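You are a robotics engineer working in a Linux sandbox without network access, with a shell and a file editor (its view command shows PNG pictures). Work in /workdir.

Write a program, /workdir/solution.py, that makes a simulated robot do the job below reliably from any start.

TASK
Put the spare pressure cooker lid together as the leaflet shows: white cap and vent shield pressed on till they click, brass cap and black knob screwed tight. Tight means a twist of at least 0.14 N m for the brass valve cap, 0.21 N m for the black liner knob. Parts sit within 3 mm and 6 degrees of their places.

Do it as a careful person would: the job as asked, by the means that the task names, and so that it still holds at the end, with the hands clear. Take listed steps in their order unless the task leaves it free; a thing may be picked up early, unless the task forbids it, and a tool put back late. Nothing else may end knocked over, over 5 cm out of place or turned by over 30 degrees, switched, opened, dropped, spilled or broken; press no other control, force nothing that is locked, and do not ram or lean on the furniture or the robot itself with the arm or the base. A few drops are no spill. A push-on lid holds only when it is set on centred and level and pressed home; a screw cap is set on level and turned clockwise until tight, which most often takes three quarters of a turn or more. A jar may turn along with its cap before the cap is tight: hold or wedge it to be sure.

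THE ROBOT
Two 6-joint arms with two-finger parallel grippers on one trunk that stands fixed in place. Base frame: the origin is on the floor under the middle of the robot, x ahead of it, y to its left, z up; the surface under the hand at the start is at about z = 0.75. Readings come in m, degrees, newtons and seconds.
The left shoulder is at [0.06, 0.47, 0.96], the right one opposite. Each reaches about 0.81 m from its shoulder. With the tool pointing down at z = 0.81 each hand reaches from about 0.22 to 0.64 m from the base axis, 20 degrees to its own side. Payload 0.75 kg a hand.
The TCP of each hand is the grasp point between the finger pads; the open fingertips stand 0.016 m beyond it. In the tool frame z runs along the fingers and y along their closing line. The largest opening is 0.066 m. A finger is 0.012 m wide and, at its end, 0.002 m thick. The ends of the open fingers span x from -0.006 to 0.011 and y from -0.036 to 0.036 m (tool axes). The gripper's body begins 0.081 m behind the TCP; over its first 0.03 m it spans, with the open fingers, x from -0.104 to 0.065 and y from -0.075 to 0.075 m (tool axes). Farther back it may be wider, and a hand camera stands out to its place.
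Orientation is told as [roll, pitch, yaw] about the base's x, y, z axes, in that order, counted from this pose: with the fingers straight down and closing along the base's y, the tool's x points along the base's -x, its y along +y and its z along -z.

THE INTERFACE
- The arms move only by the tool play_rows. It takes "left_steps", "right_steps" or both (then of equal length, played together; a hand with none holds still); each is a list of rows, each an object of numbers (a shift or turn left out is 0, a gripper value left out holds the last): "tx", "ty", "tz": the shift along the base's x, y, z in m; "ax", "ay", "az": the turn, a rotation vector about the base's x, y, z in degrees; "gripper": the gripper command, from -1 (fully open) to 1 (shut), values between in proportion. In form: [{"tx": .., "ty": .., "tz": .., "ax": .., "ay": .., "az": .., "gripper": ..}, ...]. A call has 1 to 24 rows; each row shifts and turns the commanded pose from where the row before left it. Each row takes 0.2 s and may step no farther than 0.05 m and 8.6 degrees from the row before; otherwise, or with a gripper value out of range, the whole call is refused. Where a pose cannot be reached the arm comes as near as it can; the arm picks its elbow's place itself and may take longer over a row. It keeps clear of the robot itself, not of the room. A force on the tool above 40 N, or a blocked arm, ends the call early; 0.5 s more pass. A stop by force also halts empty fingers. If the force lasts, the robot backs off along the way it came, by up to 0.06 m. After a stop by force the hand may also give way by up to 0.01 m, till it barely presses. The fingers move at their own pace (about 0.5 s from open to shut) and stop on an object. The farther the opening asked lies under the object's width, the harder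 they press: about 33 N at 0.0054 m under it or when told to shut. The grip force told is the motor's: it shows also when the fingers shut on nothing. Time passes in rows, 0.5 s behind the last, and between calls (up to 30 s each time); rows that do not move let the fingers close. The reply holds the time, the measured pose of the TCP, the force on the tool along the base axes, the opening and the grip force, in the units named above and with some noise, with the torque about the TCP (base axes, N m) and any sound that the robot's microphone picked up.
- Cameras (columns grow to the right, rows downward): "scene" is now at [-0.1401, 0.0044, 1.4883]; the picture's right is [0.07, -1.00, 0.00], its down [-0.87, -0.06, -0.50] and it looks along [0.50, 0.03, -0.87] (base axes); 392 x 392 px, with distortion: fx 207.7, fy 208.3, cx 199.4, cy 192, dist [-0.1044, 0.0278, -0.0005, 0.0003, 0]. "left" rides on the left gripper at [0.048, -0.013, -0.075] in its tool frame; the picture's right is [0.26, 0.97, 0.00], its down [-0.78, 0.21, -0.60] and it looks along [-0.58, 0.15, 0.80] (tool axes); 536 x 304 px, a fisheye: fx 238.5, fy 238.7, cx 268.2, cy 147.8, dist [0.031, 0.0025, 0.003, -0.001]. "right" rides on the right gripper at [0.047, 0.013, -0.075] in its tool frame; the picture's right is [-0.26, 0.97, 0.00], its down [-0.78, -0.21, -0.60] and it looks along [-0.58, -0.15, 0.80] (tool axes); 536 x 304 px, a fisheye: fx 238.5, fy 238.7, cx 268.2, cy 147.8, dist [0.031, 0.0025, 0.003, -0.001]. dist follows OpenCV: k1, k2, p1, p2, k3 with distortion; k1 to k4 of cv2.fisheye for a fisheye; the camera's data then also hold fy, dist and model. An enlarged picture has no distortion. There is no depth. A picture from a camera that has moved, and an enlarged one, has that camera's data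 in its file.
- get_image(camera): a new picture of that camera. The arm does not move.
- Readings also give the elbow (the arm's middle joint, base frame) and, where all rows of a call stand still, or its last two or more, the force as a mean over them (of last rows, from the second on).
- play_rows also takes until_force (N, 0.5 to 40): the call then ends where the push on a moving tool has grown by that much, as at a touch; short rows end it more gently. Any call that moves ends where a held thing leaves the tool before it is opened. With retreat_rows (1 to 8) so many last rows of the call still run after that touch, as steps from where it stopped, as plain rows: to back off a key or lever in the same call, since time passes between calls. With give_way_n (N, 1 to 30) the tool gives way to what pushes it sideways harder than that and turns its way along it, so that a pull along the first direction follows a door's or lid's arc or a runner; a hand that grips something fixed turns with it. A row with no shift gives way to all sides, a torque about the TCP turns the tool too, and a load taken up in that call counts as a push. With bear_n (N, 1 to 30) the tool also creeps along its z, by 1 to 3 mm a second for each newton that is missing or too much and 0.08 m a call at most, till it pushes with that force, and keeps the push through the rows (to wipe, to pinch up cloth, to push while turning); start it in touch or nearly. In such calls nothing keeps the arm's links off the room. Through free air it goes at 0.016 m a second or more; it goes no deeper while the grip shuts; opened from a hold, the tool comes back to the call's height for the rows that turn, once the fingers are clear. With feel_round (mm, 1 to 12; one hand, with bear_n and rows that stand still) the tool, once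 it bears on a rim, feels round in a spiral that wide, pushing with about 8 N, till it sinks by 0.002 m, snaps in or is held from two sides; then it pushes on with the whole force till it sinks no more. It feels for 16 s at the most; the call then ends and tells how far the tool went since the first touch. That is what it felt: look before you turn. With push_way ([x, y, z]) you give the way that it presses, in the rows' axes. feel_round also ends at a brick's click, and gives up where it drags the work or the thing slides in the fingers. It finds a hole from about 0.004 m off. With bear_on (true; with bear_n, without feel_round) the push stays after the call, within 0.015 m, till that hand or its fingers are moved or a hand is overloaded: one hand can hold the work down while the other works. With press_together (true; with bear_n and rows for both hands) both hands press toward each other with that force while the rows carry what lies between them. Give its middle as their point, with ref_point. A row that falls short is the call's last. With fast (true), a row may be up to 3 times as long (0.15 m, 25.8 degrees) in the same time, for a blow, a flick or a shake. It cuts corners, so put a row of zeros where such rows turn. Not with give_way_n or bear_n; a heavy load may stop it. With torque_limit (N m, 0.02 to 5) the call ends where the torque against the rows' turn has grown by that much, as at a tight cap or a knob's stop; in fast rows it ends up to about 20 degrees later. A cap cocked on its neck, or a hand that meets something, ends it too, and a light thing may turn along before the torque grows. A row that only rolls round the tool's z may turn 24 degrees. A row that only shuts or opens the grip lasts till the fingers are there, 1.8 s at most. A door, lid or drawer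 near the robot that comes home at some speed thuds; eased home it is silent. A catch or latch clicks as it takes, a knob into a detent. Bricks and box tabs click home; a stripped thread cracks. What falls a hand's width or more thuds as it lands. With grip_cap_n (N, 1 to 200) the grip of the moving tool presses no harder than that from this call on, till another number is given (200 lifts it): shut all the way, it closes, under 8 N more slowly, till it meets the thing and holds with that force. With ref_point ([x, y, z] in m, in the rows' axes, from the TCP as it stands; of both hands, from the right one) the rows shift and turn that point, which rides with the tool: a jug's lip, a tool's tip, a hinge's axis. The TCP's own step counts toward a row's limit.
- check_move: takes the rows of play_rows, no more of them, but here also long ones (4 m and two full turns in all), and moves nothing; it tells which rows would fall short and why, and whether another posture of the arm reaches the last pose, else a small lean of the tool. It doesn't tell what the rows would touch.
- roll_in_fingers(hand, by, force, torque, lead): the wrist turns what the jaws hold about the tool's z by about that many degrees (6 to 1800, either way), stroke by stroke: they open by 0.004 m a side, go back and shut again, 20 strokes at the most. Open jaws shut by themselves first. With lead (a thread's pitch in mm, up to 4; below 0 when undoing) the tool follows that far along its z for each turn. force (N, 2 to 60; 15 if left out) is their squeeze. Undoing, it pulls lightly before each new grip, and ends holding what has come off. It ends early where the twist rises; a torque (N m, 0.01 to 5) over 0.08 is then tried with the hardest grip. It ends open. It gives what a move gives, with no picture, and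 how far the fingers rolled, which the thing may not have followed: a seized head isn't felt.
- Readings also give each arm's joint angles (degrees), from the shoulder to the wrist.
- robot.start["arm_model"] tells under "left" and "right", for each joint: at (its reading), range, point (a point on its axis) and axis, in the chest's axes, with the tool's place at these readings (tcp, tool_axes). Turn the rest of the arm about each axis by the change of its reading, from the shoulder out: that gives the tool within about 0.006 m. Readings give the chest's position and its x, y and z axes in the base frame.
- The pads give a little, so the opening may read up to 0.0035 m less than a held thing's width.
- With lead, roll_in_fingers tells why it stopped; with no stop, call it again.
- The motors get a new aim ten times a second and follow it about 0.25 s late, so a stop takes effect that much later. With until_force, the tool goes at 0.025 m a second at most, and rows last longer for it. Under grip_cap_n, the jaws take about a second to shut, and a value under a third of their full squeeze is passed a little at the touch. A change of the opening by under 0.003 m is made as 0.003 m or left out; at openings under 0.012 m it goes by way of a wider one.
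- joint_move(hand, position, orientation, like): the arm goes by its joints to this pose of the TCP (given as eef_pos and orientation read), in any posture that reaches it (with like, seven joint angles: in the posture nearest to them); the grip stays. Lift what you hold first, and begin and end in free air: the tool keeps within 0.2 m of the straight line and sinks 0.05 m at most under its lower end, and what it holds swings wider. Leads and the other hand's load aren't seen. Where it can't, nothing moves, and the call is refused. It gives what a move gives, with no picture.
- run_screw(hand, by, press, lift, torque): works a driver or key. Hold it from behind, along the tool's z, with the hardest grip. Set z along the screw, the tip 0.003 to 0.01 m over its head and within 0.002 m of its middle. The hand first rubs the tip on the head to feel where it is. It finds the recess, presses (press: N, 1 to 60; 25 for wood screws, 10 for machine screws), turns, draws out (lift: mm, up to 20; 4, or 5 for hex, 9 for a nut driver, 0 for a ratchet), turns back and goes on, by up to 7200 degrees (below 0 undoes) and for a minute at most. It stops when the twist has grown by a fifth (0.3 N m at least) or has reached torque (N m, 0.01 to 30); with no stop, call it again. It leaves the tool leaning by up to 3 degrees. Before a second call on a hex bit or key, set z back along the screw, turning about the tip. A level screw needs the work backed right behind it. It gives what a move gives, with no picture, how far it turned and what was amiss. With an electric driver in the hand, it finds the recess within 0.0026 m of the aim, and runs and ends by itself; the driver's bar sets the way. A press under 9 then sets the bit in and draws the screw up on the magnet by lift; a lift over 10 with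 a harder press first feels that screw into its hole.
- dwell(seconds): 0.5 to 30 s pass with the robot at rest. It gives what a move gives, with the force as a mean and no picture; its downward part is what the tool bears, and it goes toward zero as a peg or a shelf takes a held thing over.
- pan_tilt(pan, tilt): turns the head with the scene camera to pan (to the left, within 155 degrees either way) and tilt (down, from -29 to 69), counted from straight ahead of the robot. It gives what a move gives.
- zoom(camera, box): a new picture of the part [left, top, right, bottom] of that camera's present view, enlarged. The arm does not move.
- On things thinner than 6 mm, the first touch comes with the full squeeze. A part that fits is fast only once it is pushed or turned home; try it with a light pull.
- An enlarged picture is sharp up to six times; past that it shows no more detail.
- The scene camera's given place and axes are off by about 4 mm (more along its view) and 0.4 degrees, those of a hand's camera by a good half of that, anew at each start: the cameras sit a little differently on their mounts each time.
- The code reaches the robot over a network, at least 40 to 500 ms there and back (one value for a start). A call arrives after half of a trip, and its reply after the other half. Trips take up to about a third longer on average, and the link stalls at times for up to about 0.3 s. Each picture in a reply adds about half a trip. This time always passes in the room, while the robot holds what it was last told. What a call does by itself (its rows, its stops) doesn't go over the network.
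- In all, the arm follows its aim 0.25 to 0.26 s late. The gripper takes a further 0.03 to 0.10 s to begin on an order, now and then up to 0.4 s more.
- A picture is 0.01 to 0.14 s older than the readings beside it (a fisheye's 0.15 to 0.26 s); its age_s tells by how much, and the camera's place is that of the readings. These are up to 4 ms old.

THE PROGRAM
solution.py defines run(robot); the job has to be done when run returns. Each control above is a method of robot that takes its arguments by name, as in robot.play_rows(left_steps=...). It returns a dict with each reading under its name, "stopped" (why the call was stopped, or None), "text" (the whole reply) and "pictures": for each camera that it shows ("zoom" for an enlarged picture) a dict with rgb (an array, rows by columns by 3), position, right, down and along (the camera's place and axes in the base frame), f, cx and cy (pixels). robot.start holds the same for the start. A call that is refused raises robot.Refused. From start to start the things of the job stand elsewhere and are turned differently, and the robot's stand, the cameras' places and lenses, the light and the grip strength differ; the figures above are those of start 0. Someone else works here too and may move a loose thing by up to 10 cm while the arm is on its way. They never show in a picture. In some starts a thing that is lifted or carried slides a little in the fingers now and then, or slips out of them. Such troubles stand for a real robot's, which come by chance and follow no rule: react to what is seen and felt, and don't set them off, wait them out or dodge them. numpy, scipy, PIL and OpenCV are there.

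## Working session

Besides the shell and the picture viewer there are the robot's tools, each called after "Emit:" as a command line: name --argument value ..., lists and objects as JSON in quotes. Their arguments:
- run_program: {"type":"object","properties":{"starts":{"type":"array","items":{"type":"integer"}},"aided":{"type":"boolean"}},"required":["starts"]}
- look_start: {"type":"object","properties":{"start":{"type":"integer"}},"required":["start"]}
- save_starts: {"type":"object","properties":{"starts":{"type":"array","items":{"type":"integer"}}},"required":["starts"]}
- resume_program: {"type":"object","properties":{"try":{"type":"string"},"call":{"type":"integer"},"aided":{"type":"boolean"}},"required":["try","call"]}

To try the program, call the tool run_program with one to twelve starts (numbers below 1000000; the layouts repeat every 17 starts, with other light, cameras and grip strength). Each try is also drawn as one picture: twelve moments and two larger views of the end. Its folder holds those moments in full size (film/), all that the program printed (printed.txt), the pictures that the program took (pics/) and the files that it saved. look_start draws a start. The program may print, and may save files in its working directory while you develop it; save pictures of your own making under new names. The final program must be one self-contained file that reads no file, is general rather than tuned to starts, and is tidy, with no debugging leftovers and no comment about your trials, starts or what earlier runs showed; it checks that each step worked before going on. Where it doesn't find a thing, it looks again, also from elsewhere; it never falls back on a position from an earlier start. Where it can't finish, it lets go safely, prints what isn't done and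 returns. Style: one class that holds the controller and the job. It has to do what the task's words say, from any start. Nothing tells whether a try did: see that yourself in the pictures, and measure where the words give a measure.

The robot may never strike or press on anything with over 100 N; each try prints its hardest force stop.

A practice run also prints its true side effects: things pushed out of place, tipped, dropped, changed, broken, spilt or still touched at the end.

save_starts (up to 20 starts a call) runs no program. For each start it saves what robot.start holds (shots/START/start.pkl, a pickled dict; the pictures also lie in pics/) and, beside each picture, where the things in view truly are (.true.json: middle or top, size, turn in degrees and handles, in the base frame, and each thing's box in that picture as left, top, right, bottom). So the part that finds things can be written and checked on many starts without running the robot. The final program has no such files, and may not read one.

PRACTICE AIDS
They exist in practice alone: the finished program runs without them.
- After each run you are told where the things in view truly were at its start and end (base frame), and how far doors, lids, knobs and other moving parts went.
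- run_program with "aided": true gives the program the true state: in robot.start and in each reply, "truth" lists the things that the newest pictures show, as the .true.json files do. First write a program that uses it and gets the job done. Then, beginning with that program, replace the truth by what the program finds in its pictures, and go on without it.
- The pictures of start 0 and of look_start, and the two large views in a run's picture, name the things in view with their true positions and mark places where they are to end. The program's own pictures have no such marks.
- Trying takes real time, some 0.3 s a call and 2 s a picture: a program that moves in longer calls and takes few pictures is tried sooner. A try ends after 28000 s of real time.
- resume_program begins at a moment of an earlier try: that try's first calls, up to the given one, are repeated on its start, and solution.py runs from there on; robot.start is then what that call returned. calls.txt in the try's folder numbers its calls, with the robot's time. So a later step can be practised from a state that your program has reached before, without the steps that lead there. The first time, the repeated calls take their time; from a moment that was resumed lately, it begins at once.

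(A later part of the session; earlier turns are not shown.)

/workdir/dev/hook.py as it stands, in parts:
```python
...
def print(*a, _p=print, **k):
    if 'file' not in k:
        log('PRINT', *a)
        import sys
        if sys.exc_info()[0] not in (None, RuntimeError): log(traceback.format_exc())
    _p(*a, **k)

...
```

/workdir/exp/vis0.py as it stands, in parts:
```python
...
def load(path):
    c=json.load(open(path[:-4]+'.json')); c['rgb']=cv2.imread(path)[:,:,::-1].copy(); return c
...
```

```bash
cd /workdir && ./build.sh && python3 tmp/lint.py && cat src/0_head.py src/a_geo.py src/c_zplan.py src/z_run.py && sed -n 1,77p src/c_world.py
```

```text
unused method __init__
unused run
attrs never read []
2078 lines; longest [120, 120, 120, 120, 120] over 120: 0
['        """Let each hand look at the lid from several postures, to learn how its readings differ from the truth."""']
"""Assemble the spare pressure cooker lid in the order of its leaflet."""
from types import SimpleNamespace

import cv2
import numpy as np
from numpy.linalg import inv, norm
from scipy.ndimage import maximum_filter1d
from scipy.optimize import least_squares
from scipy.spatial.transform import Rotation

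# Lengths are in millimetres and angles in radians; poses are 4 x 4 matrices in the base frame.

DEG = np.pi / 180
UP = np.array([0.0, 0.0, 1.0])
HANDS = ('left', 'right')

SHOULDER = {'left': np.array([60.0, 470.0, 960.0]), 'right': np.array([60.0, -470.0, 960.0])}
UPPER_ARM = np.array([59.55, 0.0, 300.0])
FOREARM, WRIST_TO_TCP = 300.0, 199.7
FINGERS_DOWN = np.diag([-1.0, 1.0, -1.0])


def turn(axis, angle):
    """Rotation about x, y or z (0, 1, 2); takes an array of angles too."""
    angle = np.asarray(angle, float)
    i, j = (axis + 1) % 3, (axis + 2) % 3
    R = np.zeros(angle.shape + (3, 3))
    R[..., axis, axis] = 1
    R[..., i, i] = R[..., j, j] = np.cos(angle)
    R[..., j, i], R[..., i, j] = np.sin(angle), -np.sin(angle)
    return R


def pose(R=np.eye(3), p=(0, 0, 0)):
    R, p = np.asarray(R, float), np.asarray(p, float)
    T = np.zeros(np.broadcast_shapes(R.shape[:-2], p.shape[:-1]) + (4, 4))
    T[..., :3, :3], T[..., :3, 3], T[..., 3, 3] = R, p, 1
    return T


def shift(x=0.0, y=0.0, z=0.0):
    return pose(p=(x, y, z))


def apply(T, points):
    return np.asarray(points, float) @ np.swapaxes(T[..., :3, :3], -1, -2) + \
        (T[..., None, :3, 3] if T.ndim > 2 and np.ndim(points) > 1 else T[..., :3, 3])


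def unit(v):
    return v / (norm(v, axis=-1, keepdims=True) + 1e-12)


def wrap(angle):
    return (angle + np.pi) % (2 * np.pi) - np.pi


def moved(T, step, pivot=(0, 0, 0)):
    """T shifted by step[:3] and turned by the vector step[3:] about a point given in its own frame."""
    R = Rotation.from_rotvec(step[3:]).as_matrix() @ T[:3, :3]
    return pose(R, apply(T, pivot) + step[:3] - R @ pivot)


def difference(T, T0, pivot=(0, 0, 0)):
    """The step with which moved() takes T0 to T."""
    return np.r_[apply(T, pivot) - apply(T0, pivot), Rotation.from_matrix(T[:3, :3] @ T0[:3, :3].T).as_rotvec()]


def swing(a, b):
    """The shortest rotation from direction a to direction b."""
    axis = np.cross(a, b)
    return Rotation.from_rotvec(unit(axis) * np.arctan2(norm(axis), np.dot(a, b))).as_matrix()


def lean(T):
    """Angle between the z axis of a pose and the vertical."""
    return np.arccos(np.clip(T[..., 2, 2], -1, 1))


def yaw_of(T):
    """Angle by which a pose is turned about the vertical."""
    return np.arctan2(T[1, 0], T[0, 0])


def tool_axes(heading, tilt):
    """Fingers pointing down and by tilt toward heading, with the camera on the low side."""
    return turn(2, heading) @ turn(1, -np.asarray(tilt)) @ FINGERS_DOWN


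def forward(hand, q):
    """Tool pose for six joint angles, with the joints' axes and points on them."""
    waist = turn(2, q[0])
    upper = waist @ turn(1, q[1])
    fore = upper @ turn(1, q[2] - np.pi / 2)
    rolled = fore @ turn(0, q[3])
    bent = rolled @ turn(1, q[4])
    elbow = SHOULDER[hand] + upper @ UPPER_ARM
    wrist = elbow + fore[:, 0] * FOREARM
    T = pose(bent @ turn(0, q[5]) @ turn(1, -np.pi / 2) @ FINGERS_DOWN, wrist + bent[:, 0] * WRIST_TO_TCP)
    axes = np.array([UP, waist[:, 1], waist[:, 1], fore[:, 0], rolled[:, 1], bent[:, 0]])
    return T, axes, np.array([SHOULDER[hand], SHOULDER[hand], elbow, wrist, wrist, wrist])


def jacobian(hand, q, point=(0, 0, 0)):
    """Shift of a point of the tool, and the tool's turn, for a unit turn of each joint."""
    T, axes, origins = forward(hand, q)
    return np.c_[np.cross(axes, apply(T, point) - origins), axes].T


def joints(hand, T):
    """Joint angles (elbow up, wrist bent down) for tool poses; a pose too far off gives a stretched arm."""
    wrist = T[..., :3, 3] - WRIST_TO_TCP * T[..., :3, 2] - SHOULDER[hand]
    upper, span = norm(UPPER_ARM), norm(wrist, axis=-1)
    rise = np.arcsin(wrist[..., 2] / span)
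    at_shoulder = np.arccos(np.clip((upper ** 2 + span ** 2 - FOREARM ** 2) / (2 * upper * span), -1, 1))
    at_wrist = np.arccos(np.clip((FOREARM ** 2 + span ** 2 - upper ** 2) / (2 * FOREARM * span), -1, 1))
    waist = np.arctan2(wrist[..., 1], wrist[..., 0])
    shoulder = np.arctan2(UPPER_ARM[2], UPPER_ARM[0]) - rise - at_shoulder
    fore = turn(2, waist) @ turn(1, at_wrist - rise)
    M = np.swapaxes(fore, -1, -2) @ T[..., :3, :3] @ FINGERS_DOWN @ turn(1, np.pi / 2)
    return np.stack([waist, shoulder, np.pi / 2 - shoulder + at_wrist - rise, np.arctan2(M[..., 1, 0], -M[..., 2, 0]),
                     np.arccos(np.clip(M[..., 0, 0], -1, 1)), np.arctan2(M[..., 0, 1], M[..., 0, 2])], -1)


# Choosing grasps

SPINS = np.arange(48) * 7.5 * DEG
LEAST_GAP = 2.8


def freedom(q):
    """How far, at the least, postures are from a joint's limit, the stretched arm and the straight wrist."""
    low, high = np.array([-150, -60, 33, -140, 20, -160]) * DEG, np.array([150, 65, 140, 140, 118, 160]) * DEG
    return np.minimum(q - low, high - q).min(-1)


def awkwardness(hand, tools):
    """The cost of the postures for tool poses; infinite where the hand cannot be there and a little above."""
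    q = joints(hand, tools)
    room = np.minimum(freedom(q), freedom(joints(hand, shift(z=30) @ tools)))
    cost = 1.5 * np.clip(1 - room / (30 * DEG), 0, 1) ** 2 + 0.06 * (q[..., 3] ** 2 + q[..., 5] ** 2)
    return np.where(room > 1 * DEG, cost, np.inf)


def crampedness(maps, tools, opening):
    """The cost of tool poses for coming close to things; infinite where the gripper would touch."""
    tips, rest = fingertips(opening), behind_fingertips(opening)
    room = headroom(maps[9], tools, rest)
    cost = 0.5 * (headroom(maps[4], tools, tips) < 0.5) + np.clip(1 - room / 25, 0, 1)
    return np.where((headroom(maps[1], tools, tips) > 0.5) & (room > 3), cost, np.inf)


def holding_costs(maps, part, hand, tools):
    """The cost of tool poses at which a hand is to grip a part or let it go."""
    return awkwardness(hand, tools) + crampedness(maps, tools, part.width + 2 * LEAST_GAP)


def grasps(part):
    """The pitches of the kinds of grasp, and the tool's poses in the part's frame by kind and by spin."""
    pitch = (np.arange(-50, 51, 5) if part.large else np.arange(-140, 141, 5)) * DEG
    R = tool_axes(0, pitch)
    if part.grip[1]:
        R, pitch = np.vstack([R, tool_axes(np.pi, pitch)]), np.r_[pitch, pitch]
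    sin, cos = np.abs(np.sin(pitch)), np.abs(np.cos(pitch))
    # A thin part that lies flat is taken with the very tips, and one that stands on its head further from that end.
    short = np.maximum(4 * sin + 5 * cos + 1.4 - part.width / 2, 0) / np.maximum(sin, 0.6)
    short *= (sin > 0.6) & (not part.large)
    lower = max(part.grip[2] + 8 - part.height, 0) * (np.abs(pitch) > 100 * DEG)
    at = part.grip - lower[:, None] * UP - R @ PAD - short[:, None] * R[:, :, 2]
    return pitch, pose(turn(2, SPINS)) @ pose(R, at)[:, None]


def grasp_costs(maps, part, T):
    """The cost of each grasp of a part at a pose, by hand, kind and spin."""
    tools = T @ grasps(part)[1]
    costs = np.full((2,) + tools.shape[:2], np.inf)
    sloping = np.abs(tools[..., 2, 1])
    usable = (tools[..., 2, 2] < -0.45) & (sloping < 0.4)
    for cost, hand in zip(costs, HANDS):
        cost[usable] = awkwardness(hand, tools[usable]) + 20 * sloping[usable] ** 2
    usable = np.isfinite(costs).any(0)
    if usable.any():
        costs[:, usable] += crampedness(maps, tools[usable], part.width + 2 * LEAST_GAP)
    return costs


def widest_opening(maps, part, tool):
    for gap in (8, 6, 4):
        if headroom(maps[4], tool, fingertips(part.width + 2 * gap)) > 0:
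            return part.width + 2 * gap
    return part.width + 2 * LEAST_GAP


def backed_off(tool, distance):
    """The tool drawn back, midway between straight up and along its fingers."""
    return pose(p=unit(UP - tool[:3, 2]) * distance) @ tool


def squared_up(part, T):
    """The pose spun about the part's own axis till its x points down, and put exactly on the level it is near."""
    if not part.large and 10 * DEG < lean(T) < 170 * DEG:
        T = T @ pose(turn(2, np.arctan2(-T[2, 1], -T[2, 0])))
    gaps = apply(T, part.hull)[:, 2].min() - np.array([TABLE, BOARD_TOP, LID_FLOOR])
    gap = gaps[np.abs(gaps).argmin()]
    return shift(z=-gap * (abs(gap) < 5)) @ T


def spun(T, axis, angles):
    """A pose turned anticlockwise about the z axis of another."""
    return axis @ pose(turn(2, angles)) @ inv(axis) @ T


def near_poses(T):
    """A pose and some that are shifted and turned a little on the level, with a penalty for all but the first."""
    turned = spun(T, pose(p=T[:3, 3]), np.array([0, -8, 8]) * DEG)
    poses = np.vstack([T[None]] + [pose(p=at) @ turned for at in ball(0, 6)[1::3]])
    return poses, 2.0 * (np.arange(len(poses)) > 0)


def run(robot):
    LidAssembler(robot).assemble()


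# The gripper, in its tool frame; a finger's y is counted outward from its pad.

FULL_OPENING = 65.9
PAD = np.array([2.8, 0.0, 12.0])
FINGER_TIP = np.array([[7.8, 0, 16], [7.8, 1.6, 16], [-2.2, 0, 16], [-2.2, 1.6, 16]])
FINGER_ROOT = np.array([[17.2, 4.3, -32], [17.2, 23.3, -32], [-18.3, 4.3, -32], [-18.3, 23.3, -32]])
FINGER_CARRIER = np.array([[x, y, z] for x in (-20, 27) for y in (-2, 30) for z in (-45, -60)], float)
GRIPPER_BODY = np.array([[x, y, z] for z, half in ((-81, 75), (-96, 75), (-111, 75), (-128, 45), (-145, 30))
                         for x in np.linspace(-104, 65, 13) for y in np.arange(-half, half + 1, 15)
                         if z == -81 or x in (-104, 65) or abs(y) == half])


def both_fingers(points, opening):
    return [(points + (0, opening / 2, 0)) * (1, side, 1) for side in (1, -1)]


def finger_edges(opening):
    """Points and tangents along the edges that outline the fingertips for the hand's camera."""
    share = np.linspace(0.12, 0.88, 14)[:, None]
    lines = [(FINGER_TIP[0], FINGER_TIP[2] - FINGER_TIP[0])]
    lines += [(FINGER_TIP[k], 0.3 * (FINGER_ROOT[k] - FINGER_TIP[k])) for k in (1, 2)]
    points, tangents = along_lines(lines, share)
    return np.vstack(both_fingers(points, opening)), np.vstack(both_fingers(tangents, 0))


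def finger_cloud(opening, shares):
    """Points on cuts through both fingers, at shares of the way from tip to root."""
    cuts = [FINGER_TIP + share * (FINGER_ROOT - FINGER_TIP) for share in shares]
    points = np.vstack([np.linspace(cut[k], cut[k + 2], 4) for cut in cuts for k in (0, 1)])
    return np.vstack(both_fingers(points, opening))


def fingertips(opening):
    return finger_cloud(opening, (0, 0.1, 0.2, 0.32, 0.45))


def behind_fingertips(opening):
    return np.vstack([finger_cloud(opening, (0.6, 0.8, 1)), *both_fingers(FINGER_CARRIER, opening), GRIPPER_BODY])


# The things of the job. The lid's frame lies in the middle of its floor, a part's in the middle of its underside.

TABLE, BOARD_TOP, LID_FLOOR, PLATE_TOP = 750.0, 762.0, 796.0, 809.0
BOARD_HALF = np.array([170.0, 420.0, 0.0])
BOARD_CORNERS = BOARD_HALF * [(1, 1, 0), (-1, 1, 0), (-1, -1, 0), (1, -1, 0)]
BOARD_SOCKETS = [body([(0, 0, 0), (9, 0, RIM | WALL), (9, 12, RIM), (mouth, 12, RIM), (0, 11, 0)], at)
                 for mouth, at in ((6.3, (-110, -165, 0)), (5.4, (-125, 150, 0)))]
VALVE_SEAT, FLOAT_SEAT, VENT_PIPE = np.array([[-52, 0, 0], [30, -46, 0], [32, 44, 0]], float)
LID_BULK = [body([(0, -34, 0), (72, -34, 0), (111, -2, 0), (111, 8, 0), (117, 8, 0), (117, 13, 0), (107.6, 13, 0),
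                  (107.6, 0, 0), (0, 0, 0)])]
LID_FITTINGS = [
    body([(0, 0, 0), (12, 0, WALL), (12, 10, RIM), (3.95, 10, WALL), (3.95, 36.3, BROW), (3.15, 37.1, RIM),
          (0, 37.1, 0)]),
    body([(5.25, 0, 0), (9, 0, WALL), (9, 14, RIM), (6.25, 14, RIM), (5.25, 13, 0)], VALVE_SEAT),
    body([(4.1, 0, 0), (9, 0, WALL), (9, 14, RIM), (5.1, 14, RIM), (4.1, 13, 0)], FLOAT_SEAT),
    body([(1.75, 0, 0), (8.5, 0, WALL), (8.5, 14, BROW), (7.05, 16, RIM), (1.75, 16, RIM)], VENT_PIPE)]
LID_WALLS = [body([(89.3, 0, 0), (92.25, 0, 0), (92.25, 8.5, RIM), (89.3, 8.5, RIM)]),
             body([(107.4, -5, 0), (112, -5, 0), (112, 13, RIM), (107.4, 13, RIM)])]


def new_thing(name, colour, shape, holes=(), **more):
    """A thing with the points of its hull and of its skin; T is where it was last seen."""
    hull, skin = surface(shape, None), surface(shape, 0.8)
    for r, at in holes:
        skin = skin[norm((skin - at)[:, :2], axis=1) > r - 0.1]
    return SimpleNamespace(name=name, colour=colour, shape=shape, hull=hull, skin=skin, T=None,
                           radius=hull[:, 0].max(), height=hull[:, 2].max(), middle=UP * hull[:, 2].max() / 2, **more)


LID = new_thing('lid', 'grey', LID_FITTINGS + LID_WALLS)
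LID_SKIN = surface(LID.shape + LID_BULK, 0.8)
LID_BARE = np.array([(r * np.cos(a), r * np.sin(a), 0) for r in (25, 80) for a in range(44)])
LID_RIM = np.array([point for point in surface(LID_BULK, None) if point[2] > -5])
```

```bash
cd /workdir && grep -n "#" solution.py | cut -c1-150; grep -n "print(" solution.py; grep -c "^class " solution.py; python3 -m pyflakes solution.py 2>&1 | head
```

```text
11:# Lengths are in millimetres and angles in radians; poses are 4 x 4 matrices in the base frame.
125:# Things are modelled as solids of revolution and found by laying their outlines on the edges in a picture.
127:# At a corner of a profile there shows its circle, the wall that follows it, or the circle where it is the silhouette.
385:# The gripper, in its tool frame; a finger's y is counted outward from its pad.
425:# The things of the job. The lid's frame lies in the middle of its floor, a part's in the middle of its underside.
536:# Telling things apart
634:# A map of heights, with a cell for each square millimetre
682:# Choosing grasps
722:    # A thin part that lies flat is taken with the very tips, and one that stands on its head further from that end.
777:JOINT_STIFFNESS = np.array([43.0, 265.0, 227.0, 14.0, 52.0, 10.4])   # N m per radian, as it shows in a push
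780:SNUG, WRIST_FRICTION = 0.12, 0.12   # N m
842:    # Readings
874:    # Motion
990:    # Pictures
1018:    # Calibration
1072:        for far in (0, -0.03, 0.03):   # the walls lie so close that one is easily taken for the next
1120:            for seen in sightings[-len(views):]:   # an early fit may have caught the wrong edges
1131:    # Finding things
1338:            for fit in fits:   # by its outline alone, the brass cap's mouth is easily taken for its dome
1435:    # Taking and putting
1468:        blind = 0.7 if part.large else np.inf   # pitched the other way, the camera does not see the seat
1515:        else:   # in the hand's shadow its colour tells little, so only its edges are rated
1547:        if part.keyed:   # it may also have spun about its hub
1569:            if self.held.part.keyed:   # what shows through the holes is good for a small correction only
1582:        if fit.score < 0.6:   # its round rim also fits at a wrong turn
1587:        if fit.score < 0.48:   # it slides and turns easily
1628:        if missed > 0.8:   # the tips may be pressing on something
1795:                if place is None:   # something else may have been taken for it, so it is to be sought anew
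1800:            if move.last and moving.keyed:   # once in the hand, it hides most of the lid
1810:    # Fitting
1870:            T = pose(p=strayed * (-0.8, -0.8, 0)) @ T   # keeps the push straight
1967:            if difference(self.lid, lid)[5] < -10 * DEG:   # the lid turned along, so it is held down harder
2008:        if self.lid_lost:   # with parts on, it looks much the same after a third of a turn
2038:                print(f'{part.name}: {trouble}')
2046:            print(trouble)
2053:                print(trouble)
2061:                print(f'survey: {trouble}')
2071:            print(trouble)
2074:        print('Not fitted: ' + ', '.join(missing) if missing else 'The lid is put together.')
1
python3.13: No module named pyflakes
```

```bash
cd /workdir && cp solution.py final_v5.py && rm -rf src_v5 && cp -r src src_v5 && md5sum solution.py && diff final_v4.py final_v5.py
```

```text
024e2c2ab62a06cb6bb495396158b06f  solution.py
470c470
<                      leads=[], failed_grasps=[], used_stages=[])
---
>                      leads=[], failed_grasps=[], used_stages=[], missed_by=[])
1469a1470
>         costs[1] += np.array([part.missed_by.count(hand) for hand in HANDS])[:, None, None]
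1832c1833,1834
<         for side in [(0, 0), (0, 0), (0.9, 0), (-0.9, 0), (0, 0.9), (0, -0.9)]:
---
>         near, far = [(0.9, 0), (-0.9, 0), (0, 0.9), (0, -0.9)], [(-1.1, 1.1), (-1.1, -1.1), (1.1, -1.1), (1.1, 1.1)]
>         for side in [(0, 0), (0, 0)] + (far if part.missed_by.count(held.hand) % 2 else near):
1842a1845
>         part.missed_by.append(held.hand)
```

Emit:
run_program --starts '[3012,3013,3014,3015,3016,3017,3018,3019,3020,3021,3022,3023]'

```text
start 3012: the program ran to its end; ended at 1871 s after 802 calls; force stops 0; side effects: none; picture: runs/066_start3012/film.png
truly, at the start (base frame, m): red float middle [0.385, -0.194, 0.762], turned -102.0 degrees; safety valve plunger middle [0.389, -0.453, 0.755], turned -10.0 degrees; blue sealing ring middle [0.559, 0.216, 0.772], turned -4.0 degrees; aluminum liner plate middle [0.637, -0.375, 0.771], turned 123.0 degrees; white float cap middle [0.368, -0.035, 0.757], turned 120.0 degrees; brass valve cap middle [0.338, -0.221, 0.764], turned 54.0 degrees; vent shield middle [0.482, -0.277, 0.774], turned -9.0 degrees; black liner knob middle [0.353, -0.132, 0.76], turned -109.0 degrees; spare cooker lid middle [0.538, -0.02, 0.797], turned -90.0 degrees; green prep board middle [0.563, -0.02, 0.762], turned -90.0 degrees
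truly, at the end (base frame, m): red float middle [0.555, -0.066, 0.811], turned 95.0 degrees; blue sealing ring middle [0.52, -0.025, 0.808], turned -56.0 degrees; aluminum liner plate middle [0.52, -0.025, 0.815], turned -82.0 degrees; white float cap middle [0.555, -0.066, 0.823], turned 167.0 degrees; brass valve cap middle [0.468, -0.031, 0.816], turned -28.0 degrees; vent shield middle [0.546, 0.023, 0.811], turned -54.0 degrees; black liner knob middle [0.519, -0.024, 0.834], turned -77.0 degrees; tray divider middle [0.373, 0.74, 0.788], turned -90.0 degrees; tray divider middle [0.338, 0.74, 0.788], turned -90.0 degrees; linen tray middle [0.583, 0.741, 0.775], turned -90.0 degrees
The lid is put together.

start 3013: the program ran to its end; ended at 1627 s after 813 calls; force stops 0; side effects: none; picture: runs/066_start3013/film.png
truly, at the start (base frame, m): red float middle [0.411, 0.046, 0.762], turned 73.0 degrees; safety valve plunger middle [0.413, -0.203, 0.763], turned 166.0 degrees; blue sealing ring middle [0.573, 0.381, 0.772], turned -168.0 degrees; aluminum liner plate middle [0.634, -0.225, 0.771], turned -103.0 degrees; white float cap middle [0.412, 0.142, 0.757], turned 62.0 degrees; brass valve cap middle [0.452, -0.33, 0.776], turned 103.0 degrees; vent shield middle [0.449, -0.239, 0.774], turned -102.0 degrees; black liner knob middle [0.412, -0.092, 0.76], turned -157.0 degrees; spare cooker lid middle [0.588, 0.08, 0.797], turned -90.0 degrees; green prep board middle [0.613, 0.08, 0.762], turned -90.0 degrees
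truly, at the end (base frame, m): red float middle [0.598, 0.043, 0.811], turned 43.0 degrees; safety valve plunger middle [0.518, 0.092, 0.811], turned -115.0 degrees; blue sealing ring middle [0.57, 0.09, 0.808], turned -124.0 degrees; aluminum liner plate middle [0.57, 0.09, 0.815], turned -91.0 degrees; white float cap middle [0.598, 0.043, 0.823], turned -2.0 degrees; brass valve cap middle [0.518, 0.092, 0.816], turned 57.0 degrees; vent shield middle [0.603, 0.133, 0.811], turned -15.0 degrees; black liner knob middle [0.57, 0.09, 0.834], turned -154.0 degrees; tray divider middle [0.388, 0.841, 0.788], turned -90.0 degrees; tray divider middle [0.423, 0.841, 0.788], turned -90.0 degrees
The lid is put together.

start 3014: the program ran to its end; ended at 1521 s after 751 calls; force stops 0; side effects: none; picture: runs/066_start3014/film.png
truly, at the start (base frame, m): red float middle [0.405, -0.042, 0.774], turned -33.0 degrees; safety valve plunger middle [0.365, -0.082, 0.763], turned -84.0 degrees; blue sealing ring middle [0.588, 0.21, 0.772], turned -90.0 degrees; aluminum liner plate middle [0.619, -0.306, 0.771], turned -74.0 degrees; white float cap middle [0.413, 0.113, 0.769], turned -38.0 degrees; brass valve cap middle [0.426, -0.312, 0.776], turned -112.0 degrees; vent shield middle [0.394, -0.185, 0.774], turned 161.0 degrees; black liner knob middle [0.335, -0.202, 0.76], turned 153.0 degrees; spare cooker lid middle [0.538, -0.07, 0.797], turned -90.0 degrees; green prep board middle [0.563, -0.07, 0.762], turned -90.0 degrees
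truly, at the end (base frame, m): red float middle [0.556, -0.121, 0.811], turned 4.0 degrees; safety valve plunger middle [0.471, -0.083, 0.811], turned -43.0 degrees; blue sealing ring middle [0.521, -0.079, 0.808], turned -129.0 degrees; aluminum liner plate middle [0.522, -0.078, 0.815], turned -84.0 degrees; white float cap middle [0.556, -0.121, 0.823], turned -3.0 degrees; brass valve cap middle [0.471, -0.083, 0.816], turned -175.0 degrees; vent shield middle [0.55, -0.031, 0.811], turned 89.0 degrees; black liner knob middle [0.522, -0.078, 0.834], turned 43.0 degrees; tray divider middle [0.373, 0.691, 0.788], turned -90.0 degrees; tray divider middle [0.338, 0.691, 0.788], turned -90.0 degrees; linen tray middle [0.583, 0.691, 0.775], turned -90.0 degrees
The lid is put together.

start 3015: the program ran to its end; ended at 1550 s after 773 calls; force stops 0; side effects: none; picture: runs/066_start3015/film.png
truly, at the start (base frame, m): red float middle [0.402, 0.234, 0.774], turned 127.0 degrees; safety valve plunger middle [0.5, -0.309, 0.775], turned 164.0 degrees; blue sealing ring middle [0.587, 0.192, 0.772], turned 91.0 degrees; aluminum liner plate middle [0.601, -0.456, 0.771], turned 33.0 degrees; white float cap middle [0.394, -0.069, 0.769], turned -85.0 degrees; brass valve cap middle [0.345, -0.295, 0.764], turned 18.0 degrees; vent shield middle [0.338, -0.092, 0.762], turned 48.0 degrees; black liner knob middle [0.496, -0.213, 0.772], turned 171.0 degrees; spare cooker lid middle [0.538, -0.07, 0.797], turned -90.0 degrees; green prep board middle [0.563, -0.07, 0.762], turned -90.0 degrees
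truly, at the end (base frame, m): red float middle [0.551, -0.129, 0.811], turned 47.0 degrees; safety valve plunger middle [0.468, -0.085, 0.811], turned -109.0 degrees; blue sealing ring middle [0.519, -0.084, 0.808], turned 86.0 degrees; aluminum liner plate middle [0.519, -0.083, 0.815], turned -87.0 degrees; white float cap middle [0.551, -0.129, 0.823], turned -31.0 degrees; brass valve cap middle [0.468, -0.086, 0.816], turned -93.0 degrees; vent shield middle [0.55, -0.039, 0.811], turned 86.0 degrees; black liner knob middle [0.52, -0.084, 0.834], turned 123.0 degrees; tray divider middle [0.373, 0.691, 0.788], turned -90.0 degrees; tray divider middle [0.338, 0.691, 0.788], turned -90.0 degrees; linen tray middle [0.583, 0.691, 0.775], turned -90.0 degrees
The lid is put together.

start 3016: the program ran to its end; ended at 1507 s after 789 calls; force stops 0; side effects: none; picture: runs/066_start3016/film.png
truly, at the start (base frame, m): red float middle [0.479, 0.032, 0.774], turned -16.0 degrees; safety valve plunger middle [0.515, -0.011, 0.775], turned 35.0 degrees; blue sealing ring middle [0.611, 0.181, 0.772], turned 12.0 degrees; aluminum liner plate middle [0.628, -0.392, 0.771], turned -90.0 degrees; white float cap middle [0.345, -0.117, 0.76], turned -115.0 degrees; brass valve cap middle [0.4, -0.506, 0.776], turned 86.0 degrees; vent shield middle [0.353, -0.229, 0.762], turned -165.0 degrees; black liner knob middle [0.406, -0.366, 0.772], turned 168.0 degrees; spare cooker lid middle [0.538, -0.17, 0.797], turned -90.0 degrees; green prep board middle [0.563, -0.17, 0.762], turned -90.0 degrees
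truly, at the end (base frame, m): red float middle [0.562, -0.216, 0.811], turned 9.0 degrees; safety valve plunger middle [0.481, -0.168, 0.811], turned 119.0 degrees; blue sealing ring middle [0.533, -0.17, 0.808], turned -60.0 degrees; aluminum liner plate middle [0.534, -0.169, 0.815], turned -92.0 degrees; white float cap middle [0.562, -0.216, 0.823], turned -49.0 degrees; brass valve cap middle [0.481, -0.168, 0.816], turned -171.0 degrees; vent shield middle [0.566, -0.126, 0.811], turned -100.0 degrees; black liner knob middle [0.533, -0.169, 0.834], turned 40.0 degrees; tray divider middle [0.373, 0.591, 0.788], turned -90.0 degrees; tray divider middle [0.338, 0.591, 0.788], turned -90.0 degrees; linen tray middle [0.583, 0.591, 0.775], turned -90.0 degrees
sealing ring: the right arm was stopped: stopped in row 7 (right hand): the held thing left the tool; the commanded pose is now the measured one
The lid is put together.

start 3017: the program ran to its end; ended at 1558 s after 801 calls; force stops 0; side effects: none; picture: runs/066_start3017/film.png
truly, at the start (base frame, m): red float middle [0.337, 0.018, 0.762], turned -12.0 degrees; safety valve plunger middle [0.359, -0.123, 0.763], turned 50.0 degrees; blue sealing ring middle [0.598, 0.185, 0.772], turned 165.0 degrees; aluminum liner plate middle [0.61, -0.441, 0.771], turned 142.0 degrees; white float cap middle [0.396, -0.119, 0.769], turned -134.0 degrees; brass valve cap middle [0.371, -0.3, 0.763], turned 86.0 degrees; vent shield middle [0.43, -0.23, 0.774], turned -128.0 degrees; black liner knob middle [0.367, -0.411, 0.76], turned 7.0 degrees; spare cooker lid middle [0.538, -0.07, 0.797], turned -90.0 degrees; green prep board middle [0.563, -0.07, 0.762], turned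 -90.0 degrees
truly, at the end (base frame, m): red float middle [0.557, -0.111, 0.811], turned 20.0 degrees; safety valve plunger middle [0.468, -0.08, 0.811], turned 132.0 degrees; blue sealing ring middle [0.52, -0.071, 0.808], turned 167.0 degrees; aluminum liner plate middle [0.52, -0.071, 0.815], turned -79.0 degrees; white float cap middle [0.557, -0.111, 0.823], turned -70.0 degrees; brass valve cap middle [0.468, -0.08, 0.816], turned 36.0 degrees; vent shield middle [0.544, -0.022, 0.811], turned -43.0 degrees; black liner knob middle [0.519, -0.071, 0.834], turned -94.0 degrees; tray divider middle [0.373, 0.691, 0.788], turned -90.0 degrees; tray divider middle [0.338, 0.691, 0.788], turned -90.0 degrees; linen tray middle [0.583, 0.691, 0.775], turned -90.0 degrees
The lid is put together.

start 3018: the program ran to its end; ended at 1822 s after 903 calls; force stops 1, the hardest at 40 N; side effects: none; picture: runs/066_start3018/film.png
truly, at the start (base frame, m): red float middle [0.355, 0.22, 0.762], turned -163.0 degrees; safety valve plunger middle [0.368, -0.183, 0.755], turned 87.0 degrees; blue sealing ring middle [0.558, 0.363, 0.772], turned -117.0 degrees; aluminum liner plate middle [0.608, -0.304, 0.771], turned 101.0 degrees; white float cap middle [0.401, 0.08, 0.769], turned 110.0 degrees; brass valve cap middle [0.356, 0.025, 0.764], turned 92.0 degrees; vent shield middle [0.357, -0.264, 0.762], turned -61.0 degrees; black liner knob middle [0.457, -0.167, 0.772], turned 141.0 degrees; spare cooker lid middle [0.538, 0.03, 0.797], turned -90.0 degrees; green prep board middle [0.563, 0.03, 0.762], turned -90.0 degrees
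truly, at the end (base frame, m): red float middle [0.525, -0.021, 0.811], turned 106.0 degrees; safety valve plunger middle [0.46, 0.046, 0.811], turned -130.0 degrees; blue sealing ring middle [0.51, 0.032, 0.808], turned -83.0 degrees; aluminum liner plate middle [0.51, 0.032, 0.815], turned -106.0 degrees; white float cap middle [0.525, -0.021, 0.823], turned 36.0 degrees; brass valve cap middle [0.46, 0.046, 0.816], turned -125.0 degrees; vent shield middle [0.553, 0.065, 0.811], turned 33.0 degrees; black liner knob middle [0.51, 0.032, 0.834], turned 63.0 degrees; tray divider middle [0.373, 0.791, 0.788], turned -90.0 degrees; tray divider middle [0.338, 0.791, 0.788], turned -90.0 degrees
The lid is put together.

start 3019: the program ran to its end; ended at 1686 s after 884 calls; force stops 0; side effects: none; picture: runs/066_start3019/film.png
truly, at the start (base frame, m): red float middle [0.373, -0.02, 0.756], turned 93.0 degrees; safety valve plunger middle [0.381, 0.039, 0.763], turned 77.0 degrees; blue sealing ring middle [0.569, 0.405, 0.772], turned -81.0 degrees; aluminum liner plate middle [0.642, -0.252, 0.771], turned -1.0 degrees; white float cap middle [0.415, 0.183, 0.769], turned 122.0 degrees; brass valve cap middle [0.36, 0.096, 0.763], turned -84.0 degrees; vent shield middle [0.342, -0.106, 0.762], turned 168.0 degrees; black liner knob middle [0.349, -0.295, 0.76], turned 152.0 degrees; spare cooker lid middle [0.538, 0.03, 0.797], turned -90.0 degrees; green prep board middle [0.563, 0.03, 0.762], turned -90.0 degrees
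truly, at the end (base frame, m): red float middle [0.552, -0.006, 0.811], turned -112.0 degrees; safety valve plunger middle [0.47, 0.039, 0.811], turned 40.0 degrees; blue sealing ring middle [0.521, 0.04, 0.808], turned -155.0 degrees; aluminum liner plate middle [0.522, 0.04, 0.815], turned -88.0 degrees; white float cap middle [0.552, -0.006, 0.823], turned 55.0 degrees; brass valve cap middle [0.469, 0.039, 0.816], turned 93.0 degrees; vent shield middle [0.553, 0.084, 0.811], turned 178.0 degrees; black liner knob middle [0.521, 0.04, 0.834], turned -133.0 degrees; tray divider middle [0.373, 0.791, 0.788], turned -90.0 degrees; tray divider middle [0.338, 0.791, 0.788], turned -90.0 degrees
The lid is put together.

start 3020: the program ran to its end; ended at 1566 s after 851 calls; force stops 0; side effects: none; picture: runs/066_start3020/film.png
truly, at the start (base frame, m): red float middle [0.435, 0.394, 0.774], turned 43.0 degrees; safety valve plunger middle [0.343, 0.138, 0.763], turned -131.0 degrees; blue sealing ring middle [0.605, 0.458, 0.772], turned -78.0 degrees; aluminum liner plate middle [0.611, -0.216, 0.771], turned -146.0 degrees; white float cap middle [0.347, 0.066, 0.757], turned 144.0 degrees; brass valve cap middle [0.429, -0.116, 0.776], turned -54.0 degrees; vent shield middle [0.334, -0.193, 0.762], turned 156.0 degrees; black liner knob middle [0.38, -0.264, 0.767], turned -164.0 degrees; spare cooker lid middle [0.538, 0.08, 0.797], turned -90.0 degrees; green prep board middle [0.563, 0.08, 0.762], turned -90.0 degrees
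truly, at the end (base frame, m): red float middle [0.554, 0.053, 0.811], turned -75.0 degrees; safety valve plunger middle [0.47, 0.093, 0.811], turned -48.0 degrees; blue sealing ring middle [0.521, 0.098, 0.808], turned -141.0 degrees; aluminum liner plate middle [0.522, 0.097, 0.815], turned -85.0 degrees; white float cap middle [0.554, 0.053, 0.823], turned 92.0 degrees; brass valve cap middle [0.469, 0.093, 0.816], turned 0.0 degrees; vent shield middle [0.55, 0.143, 0.811], turned -133.0 degrees; black liner knob middle [0.521, 0.097, 0.834], turned -154.0 degrees; tray divider middle [0.373, 0.841, 0.788], turned -90.0 degrees; tray divider middle [0.338, 0.841, 0.788], turned -90.0 degrees
The lid is put together.

start 3021: the program ran to its end; ended at 1871 s after 830 calls; force stops 0; side effects: none; picture: runs/066_start3021/film.png
truly, at the start (base frame, m): red float middle [0.438, 0.228, 0.774], turned -118.0 degrees; safety valve plunger middle [0.36, -0.093, 0.763], turned 53.0 degrees; blue sealing ring middle [0.581, 0.304, 0.772], turned -100.0 degrees; aluminum liner plate middle [0.569, -0.25, 0.771], turned -74.0 degrees; white float cap middle [0.36, 0.043, 0.757], turned -81.0 degrees; brass valve cap middle [0.35, -0.024, 0.764], turned 167.0 degrees; vent shield middle [0.352, -0.184, 0.762], turned 116.0 degrees; black liner knob middle [0.383, -0.367, 0.768], turned -44.0 degrees; spare cooker lid middle [0.538, -0.02, 0.797], turned -90.0 degrees; green prep board middle [0.563, -0.02, 0.762], turned -90.0 degrees
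truly, at the end (base frame, m): red float middle [0.554, -0.066, 0.811], turned 154.0 degrees; safety valve plunger middle [0.467, -0.031, 0.811], turned -16.0 degrees; blue sealing ring middle [0.518, -0.025, 0.808], turned -107.0 degrees; aluminum liner plate middle [0.519, -0.024, 0.815], turned -82.0 degrees; white float cap middle [0.554, -0.066, 0.823], turned -50.0 degrees; brass valve cap middle [0.467, -0.031, 0.816], turned -147.0 degrees; vent shield middle [0.544, 0.023, 0.811], turned -170.0 degrees; black liner knob middle [0.518, -0.025, 0.834], turned 156.0 degrees; tray divider middle [0.373, 0.74, 0.788], turned -90.0 degrees; tray divider middle [0.338, 0.74, 0.788], turned -90.0 degrees; linen tray middle [0.583, 0.741, 0.775], turned -90.0 degrees
The lid is put together.

start 3022: the program ran to its end; ended at 1845 s after 872 calls; force stops 0; side effects: none; picture: runs/066_start3022/film.png
truly, at the start (base frame, m): red float middle [0.402, 0.014, 0.774], turned -37.0 degrees; safety valve plunger middle [0.355, -0.053, 0.763], turned 103.0 degrees; blue sealing ring middle [0.618, 0.403, 0.772], turned 67.0 degrees; aluminum liner plate middle [0.592, -0.196, 0.771], turned -12.0 degrees; white float cap middle [0.363, 0.289, 0.757], turned 166.0 degrees; brass valve cap middle [0.411, -0.209, 0.776], turned 144.0 degrees; vent shield middle [0.435, -0.284, 0.774], turned -22.0 degrees; black liner knob middle [0.355, -0.104, 0.76], turned 43.0 degrees; spare cooker lid middle [0.538, 0.03, 0.797], turned -90.0 degrees; green prep board middle [0.563, 0.03, 0.762], turned -90.0 degrees
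truly, at the end (base frame, m): red float middle [0.546, -0.007, 0.811], turned -18.0 degrees; safety valve plunger middle [0.47, 0.048, 0.811], turned 90.0 degrees; blue sealing ring middle [0.521, 0.042, 0.808], turned 2.0 degrees; aluminum liner plate middle [0.522, 0.042, 0.815], turned -96.0 degrees; white float cap middle [0.546, -0.007, 0.823], turned 171.0 degrees; brass valve cap middle [0.469, 0.048, 0.816], turned -133.0 degrees; vent shield middle [0.558, 0.082, 0.811], turned 66.0 degrees; black liner knob middle [0.521, 0.042, 0.834], turned 53.0 degrees; tray divider middle [0.373, 0.791, 0.788], turned -90.0 degrees; tray divider middle [0.338, 0.791, 0.788], turned -90.0 degrees
liner plate: the liner plate is no longer where it was
The lid is put together.

start 3023: the program ran to its end; ended at 1547 s after 781 calls; force stops 0; side effects: none; picture: runs/066_start3023/film.png
truly, at the start (base frame, m): red float middle [0.498, 0.072, 0.774], turned -84.0 degrees; safety valve plunger middle [0.369, -0.183, 0.763], turned 125.0 degrees; blue sealing ring middle [0.542, 0.258, 0.772], turned -107.0 degrees; aluminum liner plate middle [0.538, -0.342, 0.771], turned 172.0 degrees; white float cap middle [0.359, -0.14, 0.757], turned 75.0 degrees; brass valve cap middle [0.455, -0.528, 0.763], turned 9.0 degrees; vent shield middle [0.341, -0.236, 0.762], turned 59.0 degrees; black liner knob middle [0.36, -0.401, 0.76], turned -87.0 degrees; spare cooker lid middle [0.538, -0.07, 0.797], turned -90.0 degrees; green prep board middle [0.563, -0.07, 0.762], turned -90.0 degrees
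truly, at the end (base frame, m): red float middle [0.552, -0.133, 0.811], turned 118.0 degrees; safety valve plunger middle [0.472, -0.084, 0.811], turned -148.0 degrees; blue sealing ring middle [0.523, -0.086, 0.808], turned -176.0 degrees; aluminum liner plate middle [0.523, -0.085, 0.815], turned -92.0 degrees; white float cap middle [0.552, -0.133, 0.823], turned -119.0 degrees; brass valve cap middle [0.472, -0.084, 0.816], turned 167.0 degrees; vent shield middle [0.557, -0.043, 0.811], turned -35.0 degrees; black liner knob middle [0.524, -0.086, 0.834], turned 175.0 degrees; tray divider middle [0.373, 0.691, 0.788], turned -90.0 degrees; tray divider middle [0.338, 0.691, 0.788], turned -90.0 degrees; linen tray middle [0.583, 0.691, 0.775], turned -90.0 degrees
The lid is put together.
```

```bash
cd /workdir && md5sum solution.py final_v5.py && ls runs | tail -14 && cat runs/066_start3018/printed.txt | tail -60
```

```text
024e2c2ab62a06cb6bb495396158b06f  solution.py
024e2c2ab62a06cb6bb495396158b06f  final_v5.py
065_start3008
065_start3009
066_start3012
066_start3013
066_start3014
066_start3015
066_start3016
066_start3017
066_start3018
066_start3019
066_start3020
066_start3021
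066_start3022
066_start3023
The lid is put together.
```

```bash
cd /workdir && grep -n -i "force" runs/066_start3018/calls.txt | head -20; head -5 runs/066_start3018/calls.txt; wc -l runs/066_start3018/calls.txt; ls runs/066_start3018; cat tmp/seatpics.py; cat mont.py
```

```text
1 0.9 s joint_move
2 6.4 s play_rows
3 7.5 s play_rows
4 8.5 s joint_move
5 14.1 s play_rows
903 runs/066_start3018/calls.txt
calls.txt
film
film.png
pics
printed.txt
solution.py
import sys,cv2,numpy as np
sys.path.append('/workdir/tmp'); from zs import zooms
rows=[]
for run,sel in eval(sys.argv[1]):
    Z=zooms(run); T={int(l.split()[0]):float(l.split()[1]) for l in open(f'/workdir/runs/{run}/calls.txt') if l.split()[0].isdigit()}
    Z=[(n,p) for n,p in Z if sel[0]<=n<=sel[1]]; Z=Z[::max(1,len(Z)//8)][:8] if len(sel)<3 else Z[-8:]
    ims=[]
    for n,p in Z:
        im=cv2.resize(cv2.imread(p),(190,190),interpolation=cv2.INTER_AREA); cv2.putText(im,f'{run[9:]} #{n} {T[n]:.0f}s',(2,12),0,.45,(0,255,255),1); ims.append(im)
    ims+=[np.zeros((190,190,3),np.uint8)]*(8-len(ims)); rows.append(np.hstack(ims))
cv2.imwrite('/workdir/tmp/m.jpg',np.vstack(rows))
import sys, cv2, numpy as np
def mont(files, out, cols=2, scale=1.0):
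    ims=[cv2.imread(f) if isinstance(f,str) else f for f in files]
    ims=[cv2.resize(i,None,fx=scale,fy=scale,interpolation=cv2.INTER_CUBIC) for i in ims]
    h=max(i.shape[0] for i in ims); w=max(i.shape[1] for i in ims)
    rows=(len(ims)+cols-1)//cols
    M=np.zeros((rows*h,cols*w,3),np.uint8)
    for k,i in enumerate(ims):
        r,c=divmod(k,cols); M[r*h:r*h+i.shape[0],c*w:c*w+i.shape[1]]=i
        if isinstance(files[k],str): cv2.putText(M,files[k].split('/')[-1][:-4],(c*w+2,r*h+12),0,0.4,(0,255,255),1)
    cv2.imwrite(out,M)
if __name__=='__main__':
    mont(sys.argv[4:], sys.argv[1], int(sys.argv[2]), float(sys.argv[3]))
```

```bash
cd /workdir && python3 mont.py tmp/end066.jpg 4 0.62 $(for s in 12 13 14 15 16 17 18 19 20 21 22 23; do ls runs/066_start30$s/film/* | tail -1; done); ls runs/066_start3018/film; awk '{$1="";$2="";$3=""; print}' runs/066_start3018/calls.txt | sort | uniq -c | sort -rn | head -20; for s in 12 13 14 15 16 17 18 19 20 21 22 23; do echo "== $s"; cat runs/066_start30$s/printed.txt; done
```

```text
00_0s.png
01_60s.png
02_101s.png
03_175s.png
04_287s.png
05_451s.png
06_625s.png
07_860s.png
08_1060s.png
09_1307s.png
10_1537s.png
11_1822s.png
    660    play_rows
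    175    zoom
     66    joint_move
      1    pan_tilt
      1    get_image
== 12
The lid is put together.
== 13
The lid is put together.
== 14
The lid is put together.
== 15
The lid is put together.
== 16
sealing ring: the right arm was stopped: stopped in row 7 (right hand): the held thing left the tool; the commanded pose is now the measured one
The lid is put together.
== 17
The lid is put together.
== 18
The lid is put together.
== 19
The lid is put together.
== 20
The lid is put together.
== 21
The lid is put together.
== 22
liner plate: the liner plate is no longer where it was
The lid is put together.
== 23
The lid is put together.
```

View /workdir/tmp/end066.jpg

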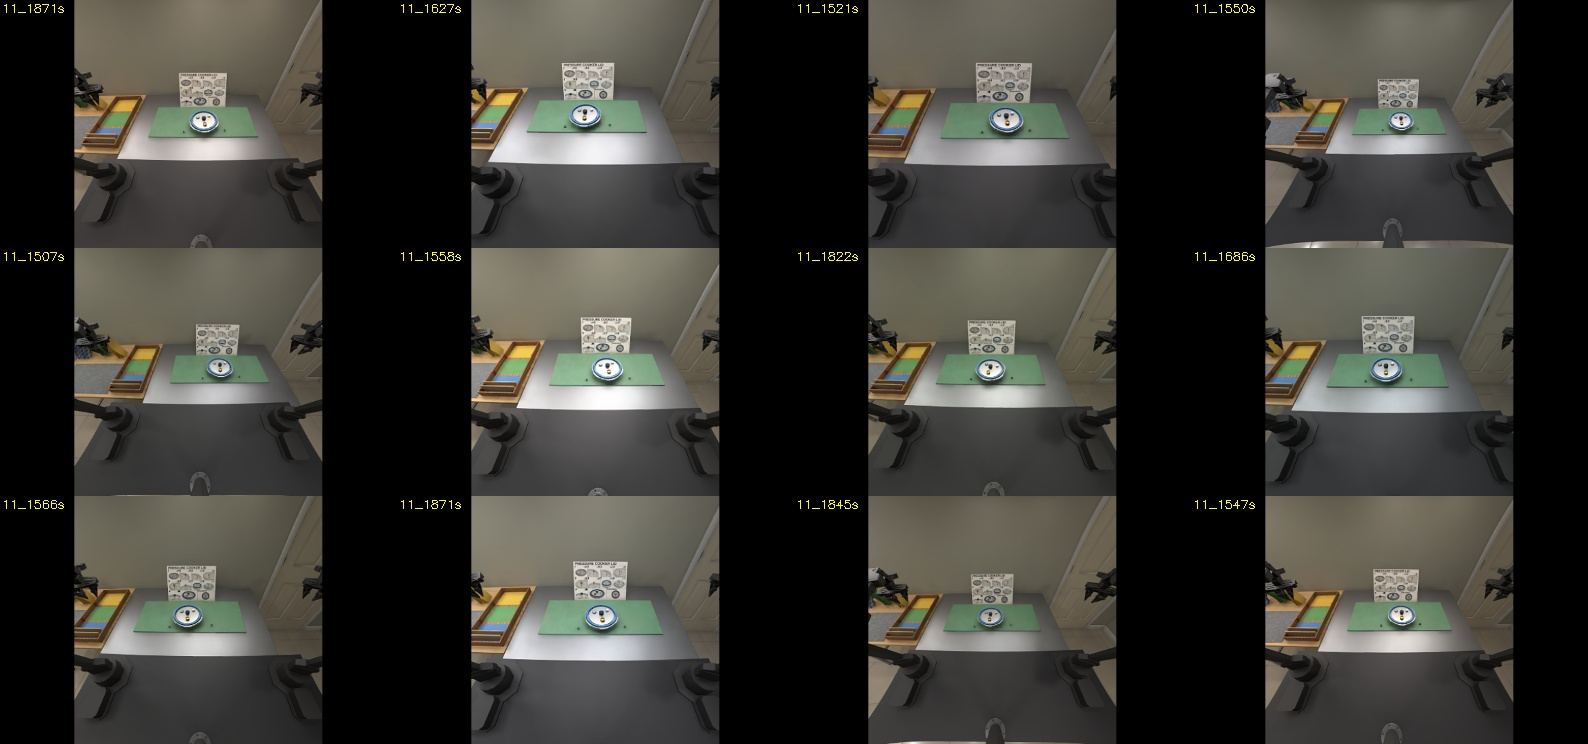

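```bash
cd /workdir && python3 tmp/seatpics.py "[('066_start3012',(150,260)),('066_start3012',(260,340)),('066_start3012',(340,420)),('066_start3012',(420,500)),('066_start3012',(800,2000,1))]" && ls shots | head -3 && python3 - <<'E'
import json,glob
f=sorted(glob.glob('/workdir/shots/*/pics/*scene*.true.json'))[0]
d=json.load(open(f))
print(f)
print(json.dumps(d)[:3500])
E
```

```text
0
1
10
/workdir/shots/0/pics/000_scene.true.json
{"time_s": 0.0, "things": [{"name": "red float", "centre": [0.37, 0.121, 0.762], "size": [0.012, 0.012, 0.024], "yaw": -53.0, "tilt": 0, "foot_top_z": [0.75, 0.774]}, {"name": "safety valve plunger", "centre": [0.347, -0.219, 0.763], "size": [0.01, 0.01, 0.026], "yaw": -154.0, "tilt": 0, "foot_top_z": [0.75, 0.776]}, {"name": "blue sealing ring", "centre": [0.603, 0.408, 0.772], "size": [0.208, 0.208, 0.02], "yaw": 79.0, "tilt": 0, "foot_top_z": [0.762, 0.782], "box": [106, 111, 149, 145]}, {"name": "aluminum liner plate", "centre": [0.648, -0.308, 0.771], "size": [0.17, 0.17, 0.018], "yaw": -8.0, "tilt": 0, "foot_top_z": [0.762, 0.78], "box": [259, 118, 291, 143]}, {"name": "white float cap", "centre": [0.395, 0.038, 0.769], "size": [0.02, 0.02, 0.015], "yaw": 148.0, "tilt": 0, "foot_top_z": [0.762, 0.777]}, {"name": "brass valve cap", "centre": [0.456, -0.164, 0.776], "size": [0.027, 0.027, 0.029], "yaw": 66.0, "tilt": 0, "foot_top_z": [0.762, 0.791], "box": [243, 152, 250, 161]}, {"name": "vent shield", "centre": [0.347, -0.237, 0.762], "size": [0.026, 0.026, 0.025], "yaw": 35.0, "tilt": 180, "foot_top_z": [0.75, 0.775], "box": [261, 176, 268, 184]}, {"name": "black liner knob", "centre": [0.366, -0.382, 0.76], "size": [0.032, 0.032, 0.021], "yaw": -46.0, "tilt": 0, "foot_top_z": [0.75, 0.771], "box": [293, 175, 301, 183]}, {"name": "spare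 cooker lid", "centre": [0.538, 0.03, 0.797], "size": [0.224, 0.224, 0.071], "yaw": -90.0, "tilt": 0, "foot_top_z": [0.762, 0.833], "box": [178, 117, 229, 156]}, {"name": "green prep board", "centre": [0.563, 0.03, 0.762], "size": [0.84, 0.34, 0.024], "yaw": -90.0, "tilt": 0, "foot_top_z": [0.75, 0.774], "box": [108, 112, 298, 175]}]}
```

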